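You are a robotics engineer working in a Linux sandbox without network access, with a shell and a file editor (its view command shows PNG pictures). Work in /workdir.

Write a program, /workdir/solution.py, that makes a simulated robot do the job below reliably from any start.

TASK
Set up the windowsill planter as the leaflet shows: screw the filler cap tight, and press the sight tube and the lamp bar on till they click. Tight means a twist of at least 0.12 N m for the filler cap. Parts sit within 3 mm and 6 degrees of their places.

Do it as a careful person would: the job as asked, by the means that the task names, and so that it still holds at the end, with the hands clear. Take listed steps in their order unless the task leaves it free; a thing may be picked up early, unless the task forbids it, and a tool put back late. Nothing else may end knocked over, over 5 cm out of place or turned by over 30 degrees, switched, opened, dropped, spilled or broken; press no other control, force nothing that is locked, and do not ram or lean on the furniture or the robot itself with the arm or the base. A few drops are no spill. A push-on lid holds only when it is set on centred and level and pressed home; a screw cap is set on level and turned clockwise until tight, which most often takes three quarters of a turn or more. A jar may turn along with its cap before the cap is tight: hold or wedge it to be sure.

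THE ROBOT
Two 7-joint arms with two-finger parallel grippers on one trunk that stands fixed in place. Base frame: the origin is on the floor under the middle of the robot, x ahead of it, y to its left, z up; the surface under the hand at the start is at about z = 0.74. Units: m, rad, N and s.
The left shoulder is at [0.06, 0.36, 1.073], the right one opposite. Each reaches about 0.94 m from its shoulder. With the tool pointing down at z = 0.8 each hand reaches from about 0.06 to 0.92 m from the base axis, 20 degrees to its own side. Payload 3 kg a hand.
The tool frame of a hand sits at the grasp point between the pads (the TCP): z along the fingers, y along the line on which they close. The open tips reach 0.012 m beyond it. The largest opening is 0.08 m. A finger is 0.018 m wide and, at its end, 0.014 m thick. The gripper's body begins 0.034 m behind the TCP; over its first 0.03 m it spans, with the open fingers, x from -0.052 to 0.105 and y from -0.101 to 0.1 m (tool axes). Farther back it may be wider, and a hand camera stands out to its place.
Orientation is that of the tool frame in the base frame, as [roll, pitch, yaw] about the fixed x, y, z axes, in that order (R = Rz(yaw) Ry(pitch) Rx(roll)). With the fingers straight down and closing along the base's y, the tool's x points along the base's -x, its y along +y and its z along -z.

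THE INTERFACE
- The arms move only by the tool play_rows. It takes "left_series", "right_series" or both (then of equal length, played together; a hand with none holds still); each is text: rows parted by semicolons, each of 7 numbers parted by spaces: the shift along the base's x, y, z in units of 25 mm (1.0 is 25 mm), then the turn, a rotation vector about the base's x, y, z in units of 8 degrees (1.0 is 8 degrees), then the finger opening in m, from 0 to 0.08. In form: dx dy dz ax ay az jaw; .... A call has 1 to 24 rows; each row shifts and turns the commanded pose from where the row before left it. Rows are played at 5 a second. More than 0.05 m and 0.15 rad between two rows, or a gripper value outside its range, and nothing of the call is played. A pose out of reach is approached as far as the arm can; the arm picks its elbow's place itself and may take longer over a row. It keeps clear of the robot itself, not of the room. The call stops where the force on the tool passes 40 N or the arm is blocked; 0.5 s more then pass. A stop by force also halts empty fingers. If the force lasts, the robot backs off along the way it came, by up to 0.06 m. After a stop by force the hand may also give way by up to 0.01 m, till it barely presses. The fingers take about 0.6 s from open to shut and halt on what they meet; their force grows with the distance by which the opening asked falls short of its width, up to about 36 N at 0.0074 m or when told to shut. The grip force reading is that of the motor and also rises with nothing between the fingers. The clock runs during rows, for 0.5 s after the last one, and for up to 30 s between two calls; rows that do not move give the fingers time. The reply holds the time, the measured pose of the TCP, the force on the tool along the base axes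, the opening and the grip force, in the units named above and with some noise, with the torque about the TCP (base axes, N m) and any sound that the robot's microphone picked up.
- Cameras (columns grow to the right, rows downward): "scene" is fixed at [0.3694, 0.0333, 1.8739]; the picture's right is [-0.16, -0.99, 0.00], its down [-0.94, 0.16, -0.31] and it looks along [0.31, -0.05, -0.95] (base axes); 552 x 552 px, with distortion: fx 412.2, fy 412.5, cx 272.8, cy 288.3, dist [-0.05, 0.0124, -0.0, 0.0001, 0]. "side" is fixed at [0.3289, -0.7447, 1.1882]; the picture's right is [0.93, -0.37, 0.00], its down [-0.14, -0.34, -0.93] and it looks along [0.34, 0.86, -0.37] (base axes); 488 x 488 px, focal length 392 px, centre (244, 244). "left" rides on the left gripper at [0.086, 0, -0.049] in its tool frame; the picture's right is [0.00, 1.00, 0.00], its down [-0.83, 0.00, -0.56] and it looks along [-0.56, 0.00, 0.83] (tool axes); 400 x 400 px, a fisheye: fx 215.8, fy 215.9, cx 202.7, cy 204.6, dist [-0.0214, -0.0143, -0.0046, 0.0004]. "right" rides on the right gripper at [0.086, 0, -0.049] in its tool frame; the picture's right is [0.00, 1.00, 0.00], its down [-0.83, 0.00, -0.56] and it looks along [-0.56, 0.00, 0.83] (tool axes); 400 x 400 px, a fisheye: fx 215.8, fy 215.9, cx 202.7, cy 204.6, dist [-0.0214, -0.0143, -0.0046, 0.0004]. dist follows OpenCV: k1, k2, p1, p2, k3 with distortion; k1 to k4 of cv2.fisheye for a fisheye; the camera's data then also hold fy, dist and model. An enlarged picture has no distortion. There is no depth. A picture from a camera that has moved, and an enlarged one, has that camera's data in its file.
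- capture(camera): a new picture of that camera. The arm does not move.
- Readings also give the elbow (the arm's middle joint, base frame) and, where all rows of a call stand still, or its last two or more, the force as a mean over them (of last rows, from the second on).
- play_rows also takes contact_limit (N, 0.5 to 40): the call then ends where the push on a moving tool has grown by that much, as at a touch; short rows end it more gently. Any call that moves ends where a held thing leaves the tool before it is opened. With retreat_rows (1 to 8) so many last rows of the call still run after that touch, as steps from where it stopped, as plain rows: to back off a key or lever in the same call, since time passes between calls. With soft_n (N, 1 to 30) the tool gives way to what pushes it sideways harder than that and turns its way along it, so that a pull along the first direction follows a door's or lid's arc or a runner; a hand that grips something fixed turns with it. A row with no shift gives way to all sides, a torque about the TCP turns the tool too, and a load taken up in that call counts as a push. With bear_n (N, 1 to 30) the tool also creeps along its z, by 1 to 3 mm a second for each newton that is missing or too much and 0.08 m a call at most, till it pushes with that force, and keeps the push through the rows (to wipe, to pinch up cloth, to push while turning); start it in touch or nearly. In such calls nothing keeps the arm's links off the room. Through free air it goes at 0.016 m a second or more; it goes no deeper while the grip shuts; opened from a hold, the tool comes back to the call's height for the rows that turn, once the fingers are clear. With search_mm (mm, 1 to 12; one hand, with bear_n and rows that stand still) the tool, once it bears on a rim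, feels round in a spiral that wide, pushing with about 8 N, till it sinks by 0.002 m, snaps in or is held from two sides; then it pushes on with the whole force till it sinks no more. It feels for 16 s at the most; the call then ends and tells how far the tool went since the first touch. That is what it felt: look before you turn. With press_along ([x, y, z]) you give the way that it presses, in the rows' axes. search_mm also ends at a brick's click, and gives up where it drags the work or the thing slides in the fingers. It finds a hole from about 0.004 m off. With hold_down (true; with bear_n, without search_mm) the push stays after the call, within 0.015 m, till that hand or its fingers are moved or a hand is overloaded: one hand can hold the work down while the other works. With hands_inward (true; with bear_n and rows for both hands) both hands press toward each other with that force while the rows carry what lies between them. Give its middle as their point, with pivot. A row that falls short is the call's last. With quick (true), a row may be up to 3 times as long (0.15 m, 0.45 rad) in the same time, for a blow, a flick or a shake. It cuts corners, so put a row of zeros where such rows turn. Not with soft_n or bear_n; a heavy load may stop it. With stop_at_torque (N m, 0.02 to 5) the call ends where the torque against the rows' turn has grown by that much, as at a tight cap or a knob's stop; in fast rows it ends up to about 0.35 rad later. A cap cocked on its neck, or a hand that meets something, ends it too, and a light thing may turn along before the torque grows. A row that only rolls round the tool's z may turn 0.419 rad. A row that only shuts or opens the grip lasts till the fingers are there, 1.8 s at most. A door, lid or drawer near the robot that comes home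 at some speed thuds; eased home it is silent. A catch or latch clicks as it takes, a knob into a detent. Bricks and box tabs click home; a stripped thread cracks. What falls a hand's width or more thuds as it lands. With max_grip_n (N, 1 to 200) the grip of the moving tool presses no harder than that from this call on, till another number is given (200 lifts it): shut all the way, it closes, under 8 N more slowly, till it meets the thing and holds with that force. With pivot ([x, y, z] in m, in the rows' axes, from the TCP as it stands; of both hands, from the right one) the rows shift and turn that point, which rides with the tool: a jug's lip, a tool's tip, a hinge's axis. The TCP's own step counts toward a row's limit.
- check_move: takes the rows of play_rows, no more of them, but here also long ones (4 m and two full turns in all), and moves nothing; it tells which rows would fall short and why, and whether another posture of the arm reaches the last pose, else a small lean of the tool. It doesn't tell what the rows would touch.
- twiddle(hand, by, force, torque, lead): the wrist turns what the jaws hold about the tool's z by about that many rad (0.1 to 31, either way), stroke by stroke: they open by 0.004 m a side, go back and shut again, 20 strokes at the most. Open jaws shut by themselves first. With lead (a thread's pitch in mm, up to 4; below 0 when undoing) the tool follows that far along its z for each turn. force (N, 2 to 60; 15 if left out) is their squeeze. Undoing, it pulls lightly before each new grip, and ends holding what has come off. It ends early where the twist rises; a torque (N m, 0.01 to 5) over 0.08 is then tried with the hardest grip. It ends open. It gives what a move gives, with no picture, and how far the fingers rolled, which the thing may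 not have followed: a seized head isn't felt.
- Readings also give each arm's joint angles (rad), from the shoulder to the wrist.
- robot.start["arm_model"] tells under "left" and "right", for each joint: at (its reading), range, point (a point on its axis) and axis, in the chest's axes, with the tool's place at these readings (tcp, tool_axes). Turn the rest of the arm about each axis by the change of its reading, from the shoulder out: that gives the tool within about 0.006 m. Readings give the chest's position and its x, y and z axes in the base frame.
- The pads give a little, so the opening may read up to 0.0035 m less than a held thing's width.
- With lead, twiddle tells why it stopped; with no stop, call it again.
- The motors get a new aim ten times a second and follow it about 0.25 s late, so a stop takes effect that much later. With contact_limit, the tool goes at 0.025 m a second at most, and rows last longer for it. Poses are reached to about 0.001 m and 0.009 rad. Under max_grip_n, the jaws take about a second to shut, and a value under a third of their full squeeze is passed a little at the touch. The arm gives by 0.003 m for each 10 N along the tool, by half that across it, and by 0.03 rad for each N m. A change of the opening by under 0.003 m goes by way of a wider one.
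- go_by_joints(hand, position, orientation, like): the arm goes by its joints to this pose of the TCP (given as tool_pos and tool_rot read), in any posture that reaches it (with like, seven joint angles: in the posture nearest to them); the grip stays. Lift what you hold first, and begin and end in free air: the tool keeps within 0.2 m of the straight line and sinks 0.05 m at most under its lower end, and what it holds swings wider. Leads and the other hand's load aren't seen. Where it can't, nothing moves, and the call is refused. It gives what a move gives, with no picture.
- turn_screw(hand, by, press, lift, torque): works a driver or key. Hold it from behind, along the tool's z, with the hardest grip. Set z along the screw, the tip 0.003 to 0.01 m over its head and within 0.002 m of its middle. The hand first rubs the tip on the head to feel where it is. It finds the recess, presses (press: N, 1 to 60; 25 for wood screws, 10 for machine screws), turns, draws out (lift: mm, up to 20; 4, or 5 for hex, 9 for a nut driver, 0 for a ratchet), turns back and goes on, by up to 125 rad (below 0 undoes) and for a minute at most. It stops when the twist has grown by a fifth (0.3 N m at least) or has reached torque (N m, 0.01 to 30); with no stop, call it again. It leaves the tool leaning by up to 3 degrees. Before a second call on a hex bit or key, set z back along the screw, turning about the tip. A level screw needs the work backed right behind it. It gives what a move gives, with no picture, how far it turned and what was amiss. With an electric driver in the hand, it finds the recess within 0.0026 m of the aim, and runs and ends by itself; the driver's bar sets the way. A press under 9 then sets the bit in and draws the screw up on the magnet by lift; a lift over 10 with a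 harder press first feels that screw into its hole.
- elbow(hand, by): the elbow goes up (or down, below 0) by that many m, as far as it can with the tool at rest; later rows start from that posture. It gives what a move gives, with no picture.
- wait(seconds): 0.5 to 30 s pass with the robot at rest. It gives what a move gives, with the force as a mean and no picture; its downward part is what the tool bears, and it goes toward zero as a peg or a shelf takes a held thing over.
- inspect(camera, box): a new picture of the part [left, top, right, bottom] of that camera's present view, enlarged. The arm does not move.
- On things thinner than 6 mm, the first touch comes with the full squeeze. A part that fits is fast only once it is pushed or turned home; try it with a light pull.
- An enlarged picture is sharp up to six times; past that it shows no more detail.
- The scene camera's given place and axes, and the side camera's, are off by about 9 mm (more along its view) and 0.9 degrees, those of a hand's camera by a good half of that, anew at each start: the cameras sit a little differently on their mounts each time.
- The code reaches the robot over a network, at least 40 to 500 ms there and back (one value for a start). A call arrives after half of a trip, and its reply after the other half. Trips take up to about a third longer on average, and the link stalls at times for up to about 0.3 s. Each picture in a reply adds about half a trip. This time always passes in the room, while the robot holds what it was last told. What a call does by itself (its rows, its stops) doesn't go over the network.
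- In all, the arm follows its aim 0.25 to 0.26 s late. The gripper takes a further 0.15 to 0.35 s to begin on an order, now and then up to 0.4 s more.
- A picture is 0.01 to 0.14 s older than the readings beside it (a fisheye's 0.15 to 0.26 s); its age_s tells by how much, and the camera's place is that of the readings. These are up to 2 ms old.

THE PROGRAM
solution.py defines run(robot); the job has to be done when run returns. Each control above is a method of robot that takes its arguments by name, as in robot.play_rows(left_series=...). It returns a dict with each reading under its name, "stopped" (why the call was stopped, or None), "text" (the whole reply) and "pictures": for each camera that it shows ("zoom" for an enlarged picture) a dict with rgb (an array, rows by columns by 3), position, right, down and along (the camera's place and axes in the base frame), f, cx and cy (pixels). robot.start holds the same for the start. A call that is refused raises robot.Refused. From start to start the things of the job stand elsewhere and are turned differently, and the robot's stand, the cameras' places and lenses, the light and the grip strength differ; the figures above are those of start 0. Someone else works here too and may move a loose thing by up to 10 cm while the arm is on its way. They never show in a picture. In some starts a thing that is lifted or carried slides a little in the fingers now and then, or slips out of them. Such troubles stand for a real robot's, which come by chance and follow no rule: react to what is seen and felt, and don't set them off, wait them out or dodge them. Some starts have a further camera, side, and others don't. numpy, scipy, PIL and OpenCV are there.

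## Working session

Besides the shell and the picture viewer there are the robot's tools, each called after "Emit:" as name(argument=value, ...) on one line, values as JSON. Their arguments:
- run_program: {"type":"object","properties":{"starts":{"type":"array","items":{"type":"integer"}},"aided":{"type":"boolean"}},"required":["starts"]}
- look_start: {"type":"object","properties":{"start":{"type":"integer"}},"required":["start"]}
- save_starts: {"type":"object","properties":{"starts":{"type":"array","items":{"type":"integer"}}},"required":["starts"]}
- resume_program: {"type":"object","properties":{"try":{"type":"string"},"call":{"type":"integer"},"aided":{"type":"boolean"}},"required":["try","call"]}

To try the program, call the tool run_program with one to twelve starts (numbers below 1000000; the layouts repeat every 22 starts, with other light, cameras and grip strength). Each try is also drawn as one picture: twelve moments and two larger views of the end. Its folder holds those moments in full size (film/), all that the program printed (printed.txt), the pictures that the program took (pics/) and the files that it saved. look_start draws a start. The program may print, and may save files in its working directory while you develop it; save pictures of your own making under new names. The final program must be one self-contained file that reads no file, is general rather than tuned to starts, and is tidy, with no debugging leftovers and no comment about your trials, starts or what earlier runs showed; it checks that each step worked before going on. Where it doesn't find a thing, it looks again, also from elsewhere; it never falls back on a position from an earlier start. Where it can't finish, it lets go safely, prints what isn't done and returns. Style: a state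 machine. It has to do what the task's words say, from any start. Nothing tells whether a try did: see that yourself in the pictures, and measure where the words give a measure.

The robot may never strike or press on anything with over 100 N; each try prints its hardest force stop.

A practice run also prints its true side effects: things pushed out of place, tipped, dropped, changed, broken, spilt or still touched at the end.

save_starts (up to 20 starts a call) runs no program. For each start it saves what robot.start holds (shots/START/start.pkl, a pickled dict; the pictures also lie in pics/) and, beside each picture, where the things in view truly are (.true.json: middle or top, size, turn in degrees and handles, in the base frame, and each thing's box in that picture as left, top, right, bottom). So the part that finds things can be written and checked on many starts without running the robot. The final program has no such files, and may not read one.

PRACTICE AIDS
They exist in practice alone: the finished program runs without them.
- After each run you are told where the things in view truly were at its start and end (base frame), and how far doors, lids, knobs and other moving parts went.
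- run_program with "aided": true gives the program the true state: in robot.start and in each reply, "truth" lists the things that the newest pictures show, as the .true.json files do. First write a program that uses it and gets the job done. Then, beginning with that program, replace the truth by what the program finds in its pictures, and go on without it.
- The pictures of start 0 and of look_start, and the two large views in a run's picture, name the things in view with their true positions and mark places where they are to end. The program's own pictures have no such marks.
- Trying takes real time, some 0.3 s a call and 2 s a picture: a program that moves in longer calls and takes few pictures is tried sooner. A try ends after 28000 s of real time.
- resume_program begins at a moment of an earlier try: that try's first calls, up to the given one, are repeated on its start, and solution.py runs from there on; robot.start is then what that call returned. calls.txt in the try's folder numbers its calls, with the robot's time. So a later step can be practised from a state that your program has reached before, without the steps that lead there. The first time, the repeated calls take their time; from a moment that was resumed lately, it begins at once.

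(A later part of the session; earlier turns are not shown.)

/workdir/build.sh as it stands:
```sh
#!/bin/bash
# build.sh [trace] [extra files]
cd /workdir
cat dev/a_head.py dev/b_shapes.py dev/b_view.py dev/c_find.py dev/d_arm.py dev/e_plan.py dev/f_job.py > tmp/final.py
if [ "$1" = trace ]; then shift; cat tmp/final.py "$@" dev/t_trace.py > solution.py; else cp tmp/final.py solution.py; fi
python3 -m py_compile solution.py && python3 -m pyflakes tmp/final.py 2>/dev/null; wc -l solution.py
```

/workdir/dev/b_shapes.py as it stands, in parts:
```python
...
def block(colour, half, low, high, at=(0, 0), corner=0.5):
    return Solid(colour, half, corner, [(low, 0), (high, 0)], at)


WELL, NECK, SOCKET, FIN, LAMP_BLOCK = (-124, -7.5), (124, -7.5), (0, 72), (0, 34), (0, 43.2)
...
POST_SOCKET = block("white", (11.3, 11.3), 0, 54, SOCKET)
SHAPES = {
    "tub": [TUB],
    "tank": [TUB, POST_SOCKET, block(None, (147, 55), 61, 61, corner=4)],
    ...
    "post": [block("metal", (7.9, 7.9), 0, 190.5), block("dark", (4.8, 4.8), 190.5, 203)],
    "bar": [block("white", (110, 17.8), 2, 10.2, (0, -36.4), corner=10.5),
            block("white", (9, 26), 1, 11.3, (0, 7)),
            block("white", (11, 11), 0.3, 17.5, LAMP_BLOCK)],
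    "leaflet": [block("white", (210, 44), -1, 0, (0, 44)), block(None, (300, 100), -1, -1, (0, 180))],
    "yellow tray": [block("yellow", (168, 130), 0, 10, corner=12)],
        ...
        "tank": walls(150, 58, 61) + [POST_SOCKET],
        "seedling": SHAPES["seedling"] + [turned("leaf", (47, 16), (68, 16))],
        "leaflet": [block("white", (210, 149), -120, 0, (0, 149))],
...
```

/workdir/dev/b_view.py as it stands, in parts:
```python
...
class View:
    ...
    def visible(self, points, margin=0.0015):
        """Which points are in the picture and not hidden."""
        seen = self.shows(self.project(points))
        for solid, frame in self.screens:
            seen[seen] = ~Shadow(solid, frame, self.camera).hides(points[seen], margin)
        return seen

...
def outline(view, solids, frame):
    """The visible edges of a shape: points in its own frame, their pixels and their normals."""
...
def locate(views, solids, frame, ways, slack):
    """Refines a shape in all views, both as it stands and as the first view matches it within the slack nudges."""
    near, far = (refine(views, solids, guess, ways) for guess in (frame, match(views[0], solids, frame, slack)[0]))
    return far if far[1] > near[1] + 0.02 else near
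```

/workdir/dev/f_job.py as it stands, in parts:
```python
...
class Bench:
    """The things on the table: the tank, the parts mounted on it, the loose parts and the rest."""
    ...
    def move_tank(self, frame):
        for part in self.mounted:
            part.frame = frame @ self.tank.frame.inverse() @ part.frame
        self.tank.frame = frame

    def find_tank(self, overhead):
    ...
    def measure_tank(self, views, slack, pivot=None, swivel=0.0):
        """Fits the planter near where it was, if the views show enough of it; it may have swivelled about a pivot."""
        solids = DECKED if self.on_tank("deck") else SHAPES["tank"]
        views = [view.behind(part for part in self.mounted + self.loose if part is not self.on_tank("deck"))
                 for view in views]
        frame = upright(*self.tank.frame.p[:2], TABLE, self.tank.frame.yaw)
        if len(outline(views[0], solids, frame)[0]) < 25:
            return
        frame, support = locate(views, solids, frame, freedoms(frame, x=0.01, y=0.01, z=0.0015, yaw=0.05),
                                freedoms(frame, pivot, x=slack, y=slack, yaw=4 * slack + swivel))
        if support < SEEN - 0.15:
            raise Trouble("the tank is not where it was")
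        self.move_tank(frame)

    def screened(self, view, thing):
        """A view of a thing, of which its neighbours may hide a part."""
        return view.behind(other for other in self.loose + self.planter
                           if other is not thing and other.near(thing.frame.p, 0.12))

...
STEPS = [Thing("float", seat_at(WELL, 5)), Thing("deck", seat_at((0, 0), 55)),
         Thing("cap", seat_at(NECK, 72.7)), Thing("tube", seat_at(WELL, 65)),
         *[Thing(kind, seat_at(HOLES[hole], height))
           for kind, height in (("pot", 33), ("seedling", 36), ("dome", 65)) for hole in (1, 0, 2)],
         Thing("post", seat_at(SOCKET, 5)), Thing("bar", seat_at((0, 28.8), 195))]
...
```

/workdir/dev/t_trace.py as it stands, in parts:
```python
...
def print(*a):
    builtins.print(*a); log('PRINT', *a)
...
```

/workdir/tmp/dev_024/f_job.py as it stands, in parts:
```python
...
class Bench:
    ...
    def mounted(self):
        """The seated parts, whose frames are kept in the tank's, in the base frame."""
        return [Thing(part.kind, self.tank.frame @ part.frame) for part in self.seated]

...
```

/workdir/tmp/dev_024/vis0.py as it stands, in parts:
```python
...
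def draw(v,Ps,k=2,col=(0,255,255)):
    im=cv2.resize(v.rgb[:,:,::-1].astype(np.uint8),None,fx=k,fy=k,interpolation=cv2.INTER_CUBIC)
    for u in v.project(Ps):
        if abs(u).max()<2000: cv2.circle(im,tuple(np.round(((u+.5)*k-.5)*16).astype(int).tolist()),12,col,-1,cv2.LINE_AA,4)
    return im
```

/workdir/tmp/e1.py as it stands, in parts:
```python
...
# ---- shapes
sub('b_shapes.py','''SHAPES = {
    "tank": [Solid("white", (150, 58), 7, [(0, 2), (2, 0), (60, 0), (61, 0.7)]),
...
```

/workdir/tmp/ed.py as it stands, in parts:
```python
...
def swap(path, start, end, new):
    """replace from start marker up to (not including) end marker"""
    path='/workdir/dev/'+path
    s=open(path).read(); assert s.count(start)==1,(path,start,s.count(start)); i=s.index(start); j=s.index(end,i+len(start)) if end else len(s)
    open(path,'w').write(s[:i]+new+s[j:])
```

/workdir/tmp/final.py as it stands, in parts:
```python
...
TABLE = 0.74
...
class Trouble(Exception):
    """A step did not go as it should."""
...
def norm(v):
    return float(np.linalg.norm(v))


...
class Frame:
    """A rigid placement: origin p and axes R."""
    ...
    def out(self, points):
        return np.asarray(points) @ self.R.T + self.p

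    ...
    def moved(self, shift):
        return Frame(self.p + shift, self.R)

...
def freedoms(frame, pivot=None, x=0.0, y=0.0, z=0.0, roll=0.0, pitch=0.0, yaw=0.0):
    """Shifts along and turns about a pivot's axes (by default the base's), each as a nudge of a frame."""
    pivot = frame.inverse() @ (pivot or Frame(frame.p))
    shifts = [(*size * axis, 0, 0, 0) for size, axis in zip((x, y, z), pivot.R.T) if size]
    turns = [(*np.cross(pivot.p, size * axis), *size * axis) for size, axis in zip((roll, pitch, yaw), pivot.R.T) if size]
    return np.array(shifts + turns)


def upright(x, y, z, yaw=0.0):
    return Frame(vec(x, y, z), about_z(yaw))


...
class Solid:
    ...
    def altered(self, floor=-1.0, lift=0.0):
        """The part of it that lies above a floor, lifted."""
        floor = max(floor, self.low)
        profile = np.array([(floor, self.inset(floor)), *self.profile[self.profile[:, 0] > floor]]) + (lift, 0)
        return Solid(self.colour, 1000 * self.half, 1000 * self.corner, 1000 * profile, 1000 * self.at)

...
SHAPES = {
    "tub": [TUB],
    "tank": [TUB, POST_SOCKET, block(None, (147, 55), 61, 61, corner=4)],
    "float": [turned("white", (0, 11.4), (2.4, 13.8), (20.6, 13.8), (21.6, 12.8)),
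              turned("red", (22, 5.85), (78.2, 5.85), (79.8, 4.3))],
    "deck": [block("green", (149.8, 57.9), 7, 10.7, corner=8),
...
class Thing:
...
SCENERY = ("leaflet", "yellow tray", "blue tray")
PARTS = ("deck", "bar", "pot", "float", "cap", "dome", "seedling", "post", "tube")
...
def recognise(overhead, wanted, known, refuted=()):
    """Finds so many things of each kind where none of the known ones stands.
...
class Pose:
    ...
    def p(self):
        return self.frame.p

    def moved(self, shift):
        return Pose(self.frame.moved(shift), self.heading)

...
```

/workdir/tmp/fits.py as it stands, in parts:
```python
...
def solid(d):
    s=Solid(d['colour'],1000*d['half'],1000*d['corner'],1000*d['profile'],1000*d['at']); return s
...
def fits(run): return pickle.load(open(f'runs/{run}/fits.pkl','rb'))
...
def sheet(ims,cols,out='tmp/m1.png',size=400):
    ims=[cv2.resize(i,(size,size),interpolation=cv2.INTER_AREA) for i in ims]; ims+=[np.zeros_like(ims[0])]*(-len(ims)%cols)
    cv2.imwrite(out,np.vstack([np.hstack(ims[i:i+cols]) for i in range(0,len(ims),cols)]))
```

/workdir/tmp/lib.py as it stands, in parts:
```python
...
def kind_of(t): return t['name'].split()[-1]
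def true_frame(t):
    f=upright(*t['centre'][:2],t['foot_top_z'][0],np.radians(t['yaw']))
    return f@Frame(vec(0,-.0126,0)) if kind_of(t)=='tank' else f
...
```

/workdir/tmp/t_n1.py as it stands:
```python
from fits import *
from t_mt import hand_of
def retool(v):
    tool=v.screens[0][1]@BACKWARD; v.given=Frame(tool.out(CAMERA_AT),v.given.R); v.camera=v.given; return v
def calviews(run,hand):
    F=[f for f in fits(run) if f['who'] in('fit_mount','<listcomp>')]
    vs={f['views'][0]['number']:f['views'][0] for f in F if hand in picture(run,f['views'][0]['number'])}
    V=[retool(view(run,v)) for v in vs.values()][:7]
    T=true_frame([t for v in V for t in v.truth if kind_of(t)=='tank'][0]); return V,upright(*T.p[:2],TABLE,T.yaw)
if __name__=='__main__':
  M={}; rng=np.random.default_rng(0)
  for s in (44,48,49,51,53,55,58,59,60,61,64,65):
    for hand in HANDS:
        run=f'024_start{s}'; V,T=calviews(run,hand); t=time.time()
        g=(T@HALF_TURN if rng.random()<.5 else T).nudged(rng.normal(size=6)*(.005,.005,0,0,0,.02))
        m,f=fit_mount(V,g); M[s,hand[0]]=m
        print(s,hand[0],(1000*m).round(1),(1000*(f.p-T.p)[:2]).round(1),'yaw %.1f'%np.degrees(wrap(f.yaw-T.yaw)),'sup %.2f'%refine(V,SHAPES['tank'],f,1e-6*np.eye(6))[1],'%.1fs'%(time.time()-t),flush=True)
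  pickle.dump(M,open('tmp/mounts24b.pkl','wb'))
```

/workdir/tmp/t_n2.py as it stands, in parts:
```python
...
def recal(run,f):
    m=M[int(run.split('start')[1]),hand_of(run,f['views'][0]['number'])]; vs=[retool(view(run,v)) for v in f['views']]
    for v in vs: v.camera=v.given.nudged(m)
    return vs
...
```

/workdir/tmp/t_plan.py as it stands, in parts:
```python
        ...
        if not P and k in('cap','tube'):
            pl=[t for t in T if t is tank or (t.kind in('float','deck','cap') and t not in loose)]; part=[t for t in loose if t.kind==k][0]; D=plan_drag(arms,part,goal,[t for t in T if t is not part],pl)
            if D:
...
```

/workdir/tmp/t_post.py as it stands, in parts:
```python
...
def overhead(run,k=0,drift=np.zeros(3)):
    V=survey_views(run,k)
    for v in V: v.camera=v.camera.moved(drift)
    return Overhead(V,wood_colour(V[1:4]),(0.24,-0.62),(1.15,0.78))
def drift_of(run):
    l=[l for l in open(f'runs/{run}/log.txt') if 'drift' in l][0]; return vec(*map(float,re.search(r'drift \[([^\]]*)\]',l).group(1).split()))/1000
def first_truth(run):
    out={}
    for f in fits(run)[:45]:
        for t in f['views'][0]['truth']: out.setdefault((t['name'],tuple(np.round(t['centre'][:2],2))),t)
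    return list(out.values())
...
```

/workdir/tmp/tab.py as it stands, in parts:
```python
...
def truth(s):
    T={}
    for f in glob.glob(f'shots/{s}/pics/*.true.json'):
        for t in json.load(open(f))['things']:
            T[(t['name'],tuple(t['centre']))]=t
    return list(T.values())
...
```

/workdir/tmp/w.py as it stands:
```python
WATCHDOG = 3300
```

View /workdir/tmp/m1.png

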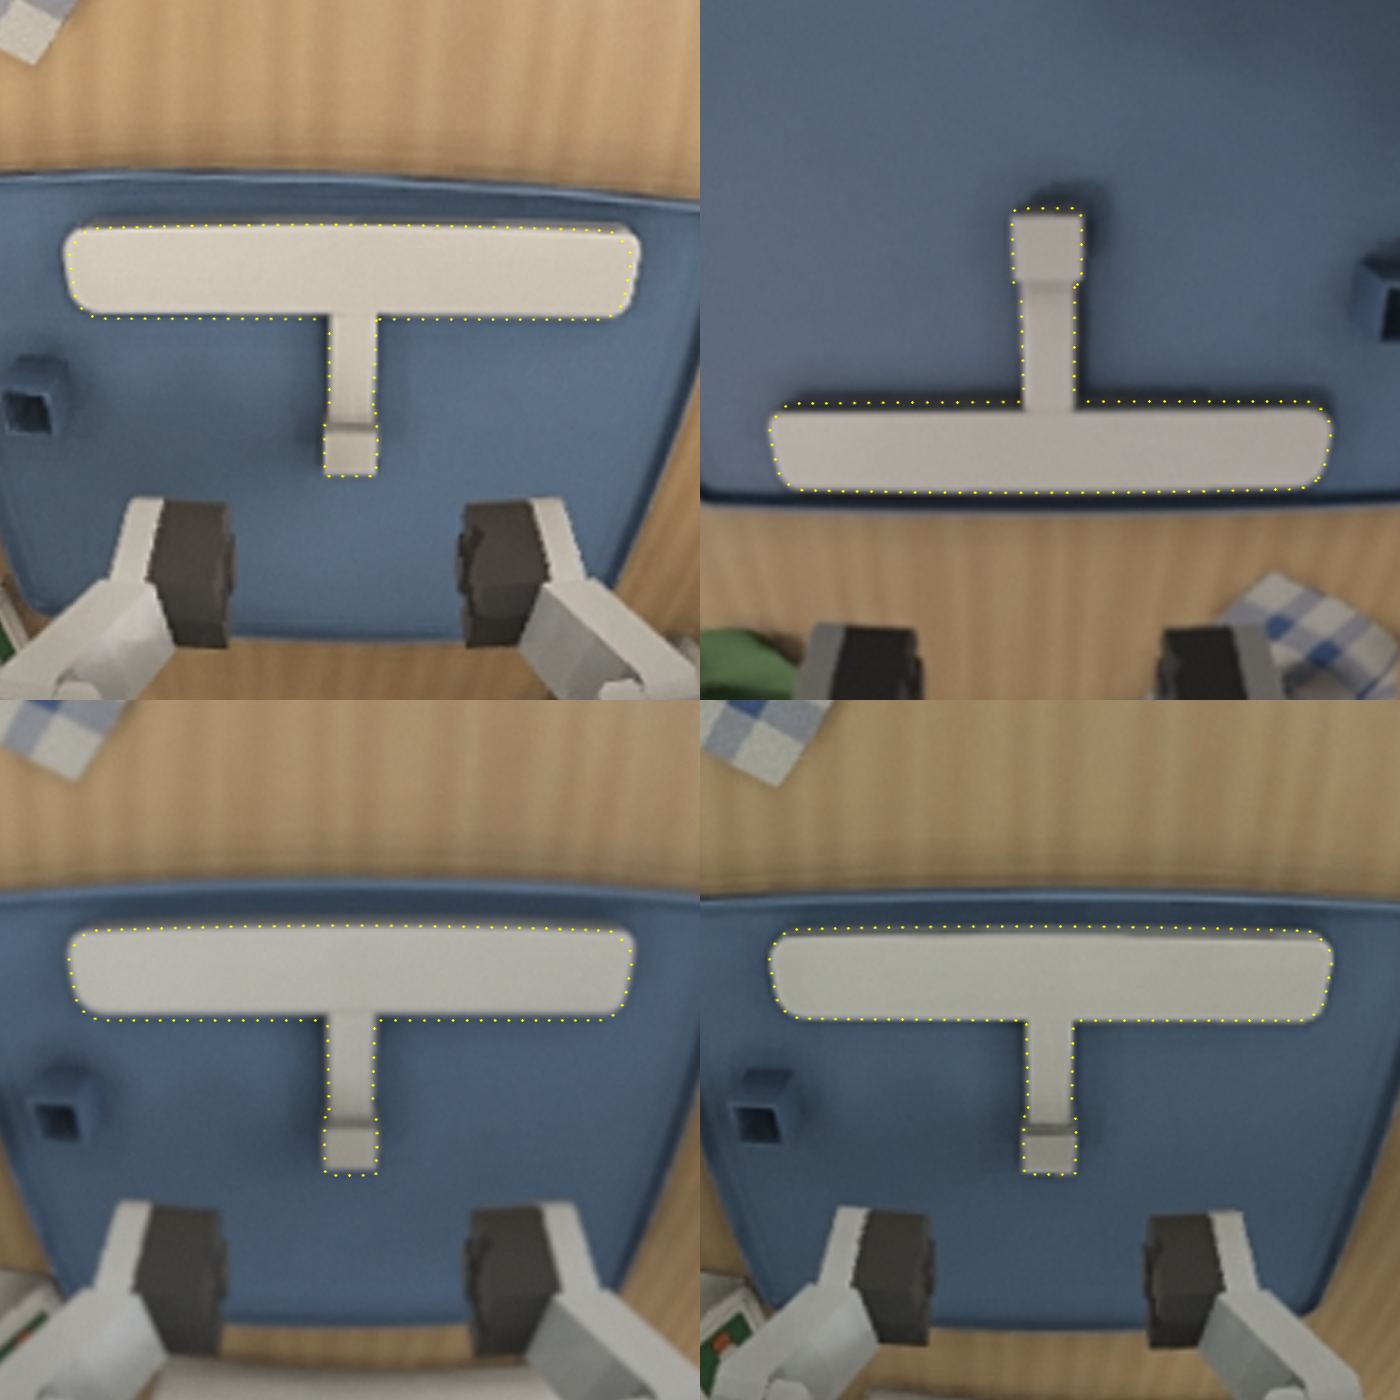

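```bash
cd /workdir/tmp; cat > t_n9.py <<'E'
from t_n2 import *
S=SHAPES['bar']; TOP=[s.altered(s.high-.001) for s in S]; MIX=[S[0].altered(.0075)]+S[1:]
for s in (44,49,51,53,55,59,65):
    run=f'024_start{s}'; k=0
    for f in fits(run):
        if f['kind']!='bar' or f['who'] not in('refresh','pick','see_held'): continue
        g=Frame(*f['frame']); ts=[t for t in f['views'][0]['truth'] if kind_of(t)=='bar']
        if not ts: continue
        vs=recal(run,f); T=true_frame(ts[0]); 
        if f['who']=='refresh' and vs[0].visible(Thing('bar',g).skin).mean()<.9: continue
        k+=1
        if k>6: continue
        if f['who']!='see_held': g=upright(*g.p[:2],.742,g.yaw)
        print(s,vs[0].number,f['who'][:4],*['%s %.2f |'%((1000*(o.p-T.p)).round(1),su) for o,su in (locate(vs,X,g,f['ways'],f['slack']) for X in(S,TOP,MIX))])
E
export OMP_NUM_THREADS=1; timeout 550 python3 t_n9.py
```

```text
44 493 refr [-4.9 -1.5 -5.7] 0.81 | [-1.6 -0.1 -0. ] 0.97 | [-2.1 -0.3 -1. ] 0.90 |
49 353 refr [ 0.4 -0.4 -1. ] 0.81 | [ 0.3 -0.5 -0.6] 1.00 | [ 0.6 -1.  -1.3] 0.98 |
49 413 refr [-0.3  0.1 -0.1] 0.80 | [ 0.  -1.5 -1.4] 0.95 | [ 1.7 -5.2 -6.3] 0.82 |
49 514 refr [-0.3  0.2 -0.2] 0.90 | [-0.  -0.9 -0.8] 0.99 | [ 1.7 -5.  -5.2] 0.84 |
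49 544 refr [-1.2  0.3 -1.1] 1.00 | [-0.8  0.3 -0.9] 1.00 | [-1.2  0.3 -1.1] 1.00 |
49 555 refr [-0.8 -0.9 -2.8] 0.98 | [-0.7 -0.3 -1.4] 1.00 | [-0.8 -0.5 -1.9] 1.00 |
49 582 refr [-0.1  0.4  0.2] 0.80 | [-0.   1.3 -1.3] 0.94 | [ 0.1  2.4 -2.7] 0.93 |
51 428 refr [ 0.1 -2.1 -1.1] 0.64 | [-0.3 -1.7 -0.5] 1.00 | [ 0.7 -5.1 -4.6] 0.88 |
53 507 refr [-0.  -0.2  0.2] 0.89 | [-0.  -1.6 -1. ] 0.93 | [ 0.9 -3.9 -4. ] 0.88 |
53 537 refr [-0.2 -0.6 -0.4] 0.86 | [ 0.  -1.5 -0.9] 0.99 | [ 0.5 -3.5 -2.5] 0.90 |
53 567 refr [-0.3 -0.6  0.2] 0.81 | [ 0.9 -1.9 -0.9] 0.99 | [ 2.9 -4.2 -3. ] 0.94 |
53 593 refr [ -2.5  -4.3 -10.4] 0.84 | [-0.3 -0.8 -1.8] 1.00 | [-0.8 -1.3 -2.9] 0.95 |
53 604 refr [-0.5 -1.5 -3. ] 0.97 | [-0.5 -0.8 -1.5] 1.00 | [-0.5 -1.  -1.8] 1.00 |
53 631 refr [ 0.1 -0.9  0.8] 0.95 | [ 0.2  1.1 -1.6] 0.96 | [ 0.4  3.3 -5.6] 0.87 |
55 483 refr [ 0.2 -1.1 -0.5] 0.77 | [ 0.2 -1.1 -0.3] 1.00 | [ 1.1 -2.8 -2.5] 0.92 |
55 536 refr [-0.6 -0.6 -0.8] 0.99 | [-0.6 -0.6 -0.6] 1.00 | [-0.6 -0.6 -0.8] 0.99 |
55 547 refr [-0.2 -1.7 -2. ] 1.00 | [-0.2 -1.1 -0.6] 1.00 | [-0.2 -1.2 -1. ] 1.00 |
55 572 refr [-0.4 -1.3 -0.3] 0.64 | [-0.4 -1.3 -0.1] 0.97 | [-0.4 -3.3 -2.7] 0.93 |
55 574 pick [-0.3 -1.   0.3] 0.68 | [-0.2 -0.9  0.5] 0.99 | [-0.3 -2.3 -1. ] 0.82 |
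55 592 see_ [-0.6 -0.3  9.5] 1.00 | [-2.6 -0.2  8.7] 0.97 | [-0.4 -0.3  9.6] 0.97 |
59 351 refr [ 0.5 -1.  -0.7] 0.69 | [ 0.5 -1.1 -0.7] 0.96 | [ 0.6 -1.6 -1.1] 0.97 |
59 406 refr [-0.7 -2.6 -4.7] 0.92 | [-0.  -1.1 -1. ] 1.00 | [-0.3 -1.5 -1.8] 1.00 |
59 490 refr [ 0.3 -1.1 -0. ] 0.70 | [ 0.3 -1.9 -0.4] 0.99 | [ 2.3 -7.9 -7. ] 0.81 |
59 578 refr [ 0.3 -0.3  0.1] 0.82 | [ 0.3  0.5 -0.8] 0.96 | [ 0.5  1.9 -3. ] 0.93 |
59 580 pick [ 0.2  0.  -0.2] 0.87 | [0.2 0.1 0.1] 0.96 | [0.2 0.2 0. ] 0.95 |
59 596 see_ [-0.3  0.9  0.3] 1.00 | [-0.4  0.9  0.2] 0.98 | [-0.3  0.9  0.3] 1.00 |
65 427 refr [ 0.6 -1.1 -0.5] 0.69 | [-0.3  0.   0.5] 1.00 | [ 1.8 -2.4 -1.7] 0.94 |
65 479 refr [-0.2 -1.4 -2.1] 0.96 | [-0.2 -0.4  0.1] 1.00 | [-0.2 -0.6 -0.2] 1.00 |
65 556 refr [-0.2  4.9 -3.7] 0.60 | [-0.3  1.1 -0.7] 0.96 | [-0.2  2.3 -2.7] 0.95 |
65 558 pick [-0.1  0.2  0.4] 0.80 | [-0.1  0.3  0.6] 0.95 | [-0.1  0.3  0.6] 0.94 |
65 584 refr [ -5.5   6.5 -11.7] 0.78 | [-0.2  0.6 -0.5] 0.97 | [-0.1  1.2 -1.5] 0.99 |
65 586 pick [-0.2  0.1  0.3] 0.82 | [-0.2  0.2  0.3] 0.96 | [-0.2  0.2  0.4] 0.95 |
```

```bash
cd /workdir; cat > tmp/e5.py <<'E'
import sys; sys.path.insert(0,'/workdir/tmp'); from ed import *
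sub('b_shapes.py','''    "bar": [block("white", (110, 17.8), 2, 10.2, (0, -36.4), corner=10.5),
            block("white", (9, 26), 1, 11.3, (0, 7)),
            block("white", (11, 11), 0.3, 17.5, LAMP_BLOCK)],
''','''    "bar": [solid.altered(solid.high - 0.001) for solid in LAMP_BAR],   # its sides lie in the shade
''')
sub('b_shapes.py','''SHAPES = {
''','''LAMP_BAR = [block("white", (110, 17.8), 2, 10.2, (0, -36.4), corner=10.5),
            block("white", (9, 26), 1, 11.3, (0, 7)), block("white", (11, 11), 0.3, 17.5, LAMP_BLOCK)]
SHAPES = {
''')
sub('b_shapes.py','''        "seedling": SHAPES["seedling"] +''','''        "bar": LAMP_BAR,
        "seedling": SHAPES["seedling"] +''')
E
python3 tmp/e5.py; cd tmp; cat > t_n10.py <<'E'
from t_n2 import *
ims=[]; rng=np.random.default_rng(1)
for s in (49,53,55,59,65):
    run=f'024_start{s}'; k=0
    for f in fits(run):
        if f['who']!='measure_tank' or len(f['views'])>1: continue
        tr=f['views'][0]['truth']; b=[t for t in tr if kind_of(t)=='bar']; p=[t for t in tr if kind_of(t)=='post']
        if not(b and p and b[0]['centre'][2]>.9): continue
        k+=1
        if k>2: continue
        vs=recal(run,f); T=true_frame(p[0]); B=Bench(); B.tank=Thing('tank',Frame(*f['frame'])); B.mounted=[Thing(st.kind,B.tank.frame@st.frame) for st in STEPS[:-1]]; post=B.mounted[-1]; row=[]
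        for i in range(5):
            post.frame=T.moved(rng.normal(size=3)*(.003,.003,.001))
            o,su=locate([B.screened(vs[0],post)],SHAPES['post'],post.frame,freedoms(post.frame,None,.003,.003,0,.015,.015),freedoms(post.frame,x=.008,y=.008))
            row.append('%s %.2f t%.1f'%((1000*(o.out((0,0,.2))-T.out((0,0,.2)))[:2]).round(1),su,np.degrees(o.tilt)))
        print(s,vs[0].number,p[0]['tilt'],len(outline(B.screened(vs[0],post),SHAPES['post'],o)[0]),*row)
        if k==1: ims.append(draw(B.screened(vs[0],post),[(SHAPES['post'],o)],2))
sheet(ims,3,size=560)
E
export OMP_NUM_THREADS=1; timeout 550 python3 t_n10.py
```

```text
49 600 0 88 [1.  2.5] 0.00 t0.0 [-4.8  1.4] 0.57 t0.3 [-1.6  1.7] 0.00 t0.0 [0.9 0.1] 0.00 t0.0 [-2.2 -0.5] 0.00 t0.0
49 630 0 70 [1.8 0.1] 0.00 t0.0 [-0.8  0.7] 0.96 t0.4 [0.8 0.3] 0.94 t0.2 [-0.5  0.6] 0.96 t0.5 [-0.9  0.7] 0.94 t0.5
53 641 0 48 [-0.4 -1.1] 0.64 t0.0 [-2.  -1.6] 0.69 t0.4 [-1.2 -1.2] 0.73 t0.7 [-2.4 -1.8] 0.51 t0.7 [-0.9 -1. ] 0.75 t0.5
53 669 0 29 [-0.6 -0.5] 0.93 t0.5 [-1.2 -1. ] 0.94 t0.2 [-0.6 -0.4] 0.93 t0.4 [-2.2 -1.5] 0.92 t0.1 [-0.8 -0.6] 0.93 t0.4
55 590 0 19 [ 0.4 -0.4] 1.00 t0.3 [ 0.6 -0.3] 0.78 t0.4 [0.7 2.3] 0.00 t0.0 [-1.4  1.1] 1.00 t0.3 [0.9 0.8] 0.95 t1.0
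59 594 0 64 [ 0.6 -1.3] 0.84 t0.3 [ 0.8 -1.6] 0.90 t0.4 [ 2.2 -4.3] 0.62 t0.4 [ 0.4 -0.2] 0.97 t0.1 [ 0.7 -1.3] 0.89 t0.6
65 569 0 149 [ 0.9 -1.5] 0.86 t0.3 [-0.5  0.7] 1.00 t0.6 [ 0.7 -1.1] 0.83 t0.3 [ 1.6 -2.5] 0.82 t0.3 [ 1.7 -2.9] 0.61 t0.5
65 602 0 140 [-0.6  1.6] 0.86 t0.6 [-0.6  1.5] 0.85 t0.4 [ 1.3 -2.4] 0.78 t0.4 [-0.6  1.5] 0.85 t0.4 [ 1.2 -2.2] 0.81 t0.5
```

View /workdir/tmp/m1.png

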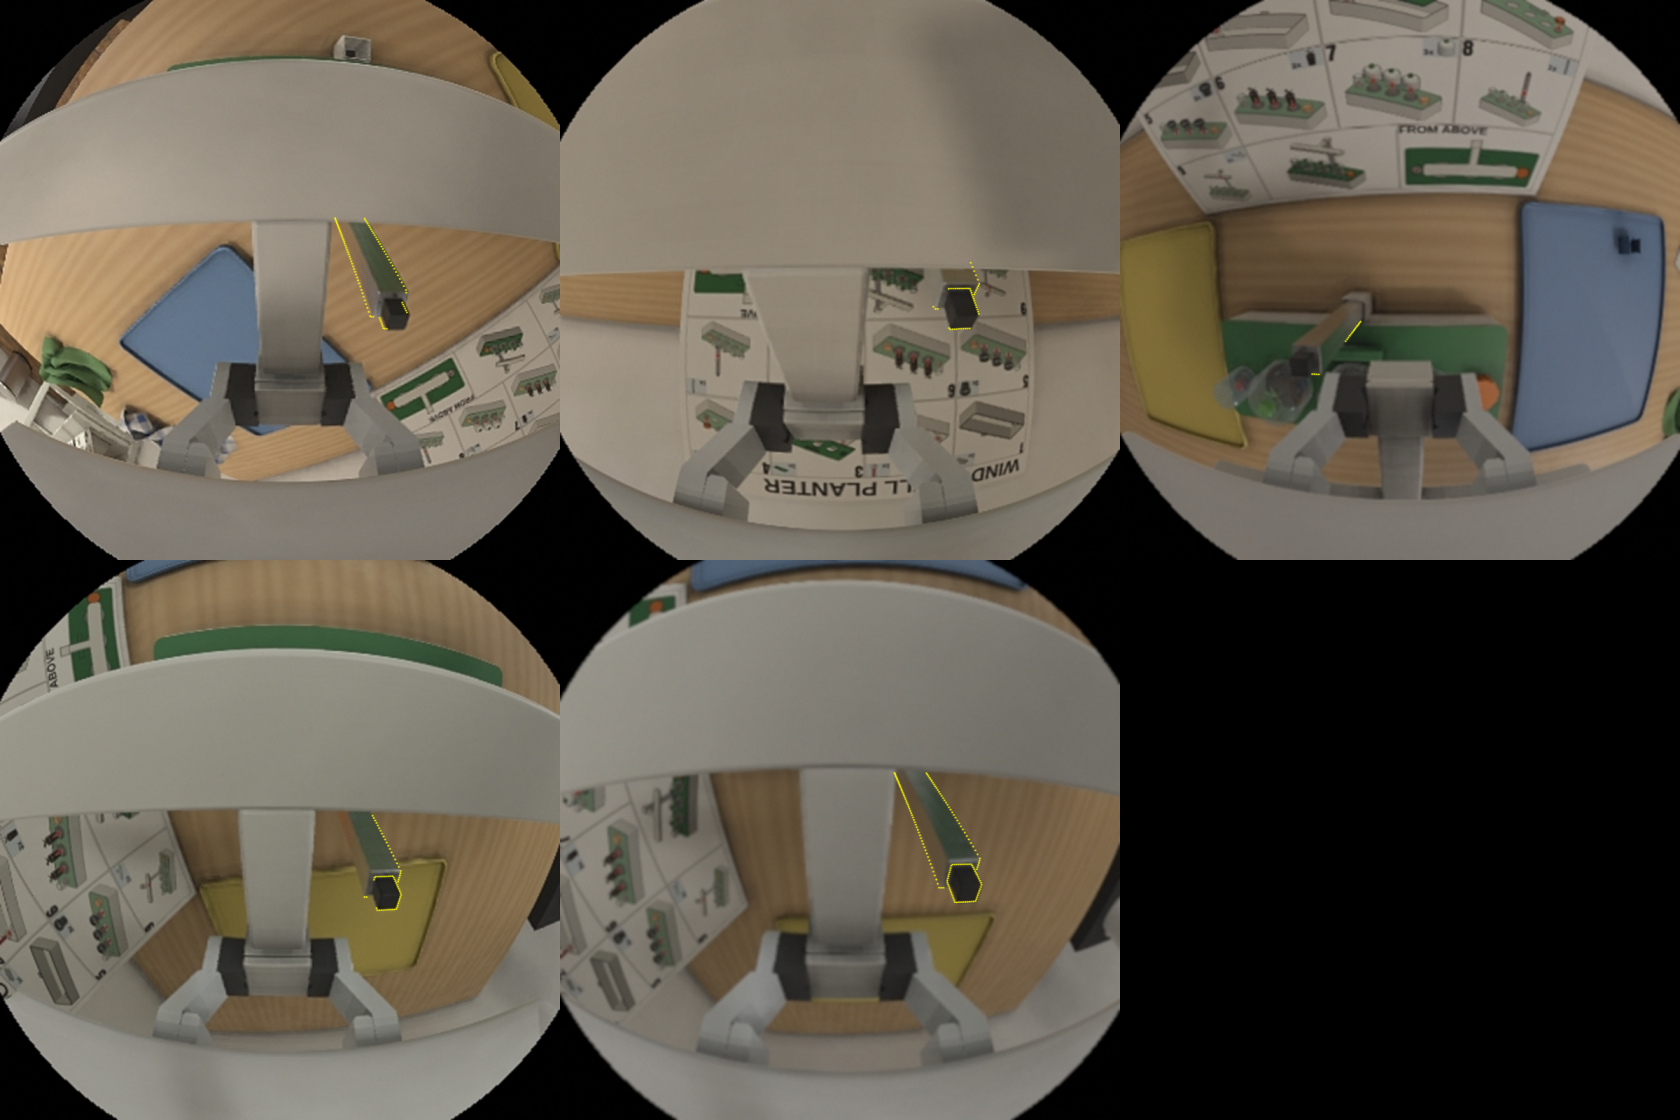

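```bash
cd /workdir/tmp; sed -i 's/vs=recal(run,f); T=true_frame(p\[0\]);/vs=recal(run,f); vs[0].screens=[x for x in vs[0].screens if x[0].colour in("hand","white")]; T=true_frame(p[0]);/; s/(.003,.003,.001)/(.003,.003,0)/' t_n10.py; export OMP_NUM_THREADS=1; timeout 550 python3 t_n10.py
```

```text
49 600 0 131 [-0.5  0.2] 0.94 t0.3 [-0.5  0.2] 0.92 t0.2 [-0.5  0.2] 0.94 t0.2 [-0.5  0.2] 0.94 t0.4 [-0.5  0.2] 0.93 t0.3
49 630 0 111 [-0.6  0.6] 0.92 t0.6 [-0.7  0.7] 0.94 t0.2 [-0.6  0.6] 0.92 t0.2 [-0.7  0.7] 0.90 t0.3 [-0.7  0.6] 0.90 t0.3
53 641 0 87 [-1.  -0.9] 0.72 t0.2 [-1.  -0.9] 0.71 t0.2 [-1.  -0.9] 0.72 t0.8 [-1.  -0.9] 0.72 t0.6 [-1.  -0.9] 0.72 t0.5
53 669 0 84 [-0.8 -0.5] 0.81 t0.2 [-0.9 -0.5] 0.80 t0.6 [-0.8 -0.5] 0.82 t0.1 [-0.8 -0.5] 0.78 t0.1 [-0.8 -0.5] 0.80 t0.5
55 590 0 106 [ 0.7 -0. ] 0.82 t0.3 [ 0.7 -0. ] 0.81 t0.5 [ 0.7 -0. ] 0.81 t0.4 [ 0.7 -0. ] 0.81 t0.5 [ 0.7 -0. ] 0.81 t0.5
59 594 0 108 [ 0.5 -0.8] 0.89 t0.2 [ 0.5 -0.8] 0.88 t0.2 [ 0.5 -0.7] 0.89 t0.4 [ 0.5 -0.7] 0.89 t0.2 [ 0.5 -0.7] 0.88 t0.5
65 569 0 150 [ 0.6 -1.6] 0.79 t0.7 [ 0.6 -1.6] 0.80 t0.6 [ 0.6 -1.5] 0.81 t0.7 [ 0.6 -1.6] 0.80 t0.5 [ 0.6 -1.5] 0.82 t1.0
65 602 0 139 [ 0.9 -1.4] 0.83 t0.3 [ 1.  -1.4] 0.83 t0.5 [ 1.  -1.4] 0.84 t0.6 [ 1.  -1.4] 0.83 t0.7 [ 0.9 -1.5] 0.83 t0.2
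```

```bash
cd /workdir; cat > tmp/e6.py <<'E'
import sys; sys.path.insert(0,'/workdir/tmp'); from ed import *
swap('f_job.py','''        frame = upright(*self.tank.frame.p[:2], TABLE, self.tank.frame.yaw)
''','''        if len(outline(views[0]''','''        frame = self.tank.frame
''')
sub('f_job.py','''            raise Trouble("the tank is not where it was")
        self.move_tank(frame)''','''            raise Trouble("the tank is not where it was")
        self.move_tank(upright(*frame.p[:2], TABLE, frame.yaw))''')
E
python3 tmp/e6.py; ./build.sh trace tmp/w.py; sed -i 's/D=plan_drag(arms,part,goal,\[t for t in T if t is not part\],pl)/D=plan_drag(arms,part,goal,T,pl)/' tmp/t_plan.py; cd tmp; cat > t_n11.py <<'E'
from t_post import *
for s in map(int,sys.argv[1:]):
    run=f'024_start{s}'; O=overhead(run,0,drift_of(run)); t0=time.time(); B=Bench(); B.find_tank(O)
    F=recognise(O,Counter(st.kind for st in STEPS)+Counter(SCENERY),B.planter); T=tab.truth(s%22); T1=first_truth(run)
    out=[]
    for th in F:
        if th.kind in PARTS:
            e=min([norm((true_frame(t).p-th.frame.p)[:2]) for t in T1 if kind_of(t)==th.kind] or [9])
            if e>.012: out.append('%s %.0f'%(th.kind,1000*e))
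    print(s,'%.1fs'%(time.time()-t0),len(F),out,flush=True)
E
export OMP_NUM_THREADS=1; (timeout 500 python3 t_n11.py 44 48 49 51 53 55 58 59 60 61 64 65 > o2.txt 2>&1 &); timeout 500 python3 t_plan.py 14 17 16 0; cat o2.txt
```

```text
1854 solution.py
14 26s DRAG[-18.   0.   0.] capL+0.17(2.4) seeL(2.6)>0.46,0.05 domR+0.70(2.0) posR-0.50(2.7) barR+0.50(2.5)
17 20s seeL+0.33(2.8)>0.46,0.30 capL+0.17(1.7) posR(2.8)>0.46,-0.30 domR-0.75(2.4) posR+0.33(2.8) barR+0.33(2.7)
16 7s potL+0.70(1.9)>0.41,0.20
0 14s capL+0.33(1.9) seeL+0.33(2.6) posR+0.17(2.7)>0.46,-0.20 domR-0.75(1.9) barR(3.0)>0.46,-0.00
44 7.3s 18 []
48 7.0s 18 []
49 7.5s 18 []
51 6.9s 18 ['seedling 12']
53 7.2s 18 []
55 6.9s 18 []
58 6.6s 18 []
```

```bash
cd /workdir; cat tmp/o2.txt; ./build.sh trace tmp/w.py; ls runs | tail -3; grep -n "self.move_tank(upright" dev/f_job.py
```

```text
44 7.3s 18 []
48 7.0s 18 []
49 7.5s 18 []
51 6.9s 18 ['seedling 12']
53 7.2s 18 []
55 6.9s 18 []
58 6.6s 18 []
59 6.4s 18 []
60 6.2s 18 []
count differs 024_start61 198 199
61 6.1s 18 []
64 5.9s 18 []
65 7.8s 18 []
1854 solution.py
024_start61
024_start64
024_start65
93:        self.move_tank(upright(*frame.p[:2], TABLE, before + wrap(frame.yaw - before, np.pi)))
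107:        self.move_tank(upright(*frame.p[:2], TABLE, frame.yaw))
```

```bash
cd /workdir; python3 -m pyflakes --version 2>&1 | head -1; cat > tmp/lint.py <<'E'
import ast,builtins,sys,symtable,re
src=open(sys.argv[1] if len(sys.argv)>1 else '/workdir/tmp/final.py').read(); top=symtable.symtable(src,'f','exec')
known={s.get_name() for s in top.get_symbols() if s.is_assigned() or s.is_imported() or s.is_namespace()}|set(dir(builtins)); used=set()
def walk(t):
    for s in t.get_symbols():
        if s.is_referenced() and (s.is_global() or t is top):
            used.add(s.get_name())
            if s.get_name() not in known: print('undefined',s.get_name(),'in',t.get_name())
        if t is not top and t.get_type()=='function' and s.is_local() and not s.is_referenced() and not s.is_parameter() and s.get_name()!='_' and not any(s.get_name() in [x.get_name() for x in c.get_symbols()] for c in t.get_children()): print('unused local',s.get_name(),'in',t.get_name())
    for c in t.get_children(): walk(c)
walk(top); print('unused globals',[n for n in known-set(dir(builtins))-used])
tree=ast.parse(src); defs={n.name for c in tree.body if isinstance(c,ast.ClassDef) for n in c.body if isinstance(n,ast.FunctionDef)}
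stores={n.attr for n in ast.walk(tree) if isinstance(n,ast.Attribute) and isinstance(n.ctx,ast.Store)}|{n.target.id for n in ast.walk(tree) if isinstance(n,ast.AnnAssign)}
loads={n.attr for n in ast.walk(tree) if isinstance(n,ast.Attribute) and isinstance(n.ctx,ast.Load)}
print('unused attrs',[d for d in (defs|stores)-loads if not d.startswith('__')])
own={n.attr for n in ast.walk(tree) if isinstance(n,ast.Attribute) and re.sub(r'.*\.','',ast.unparse(n.value)) in('self','bench','arm','plan','how','view','space','part','thing')}
print('unknown attrs',own-defs-stores); print('long lines',[i+1 for i,l in enumerate(src.split('\n')) if len(l)>120])
E
python3 tmp/lint.py
```

```text
python3.13: No module named pyflakes
unused local along in skin
unused local inward in outline
unused local at in misfit
unused local outward in bare
unused local doubts in recognise
unused local white in fit_mount
unused local slack in fit_mount
unused local height in find_tank
unused local shown in see_seated
unused globals ['run']
unused attrs []
unknown attrs set()
long lines [101, 646, 1005, 1069, 1248]
```

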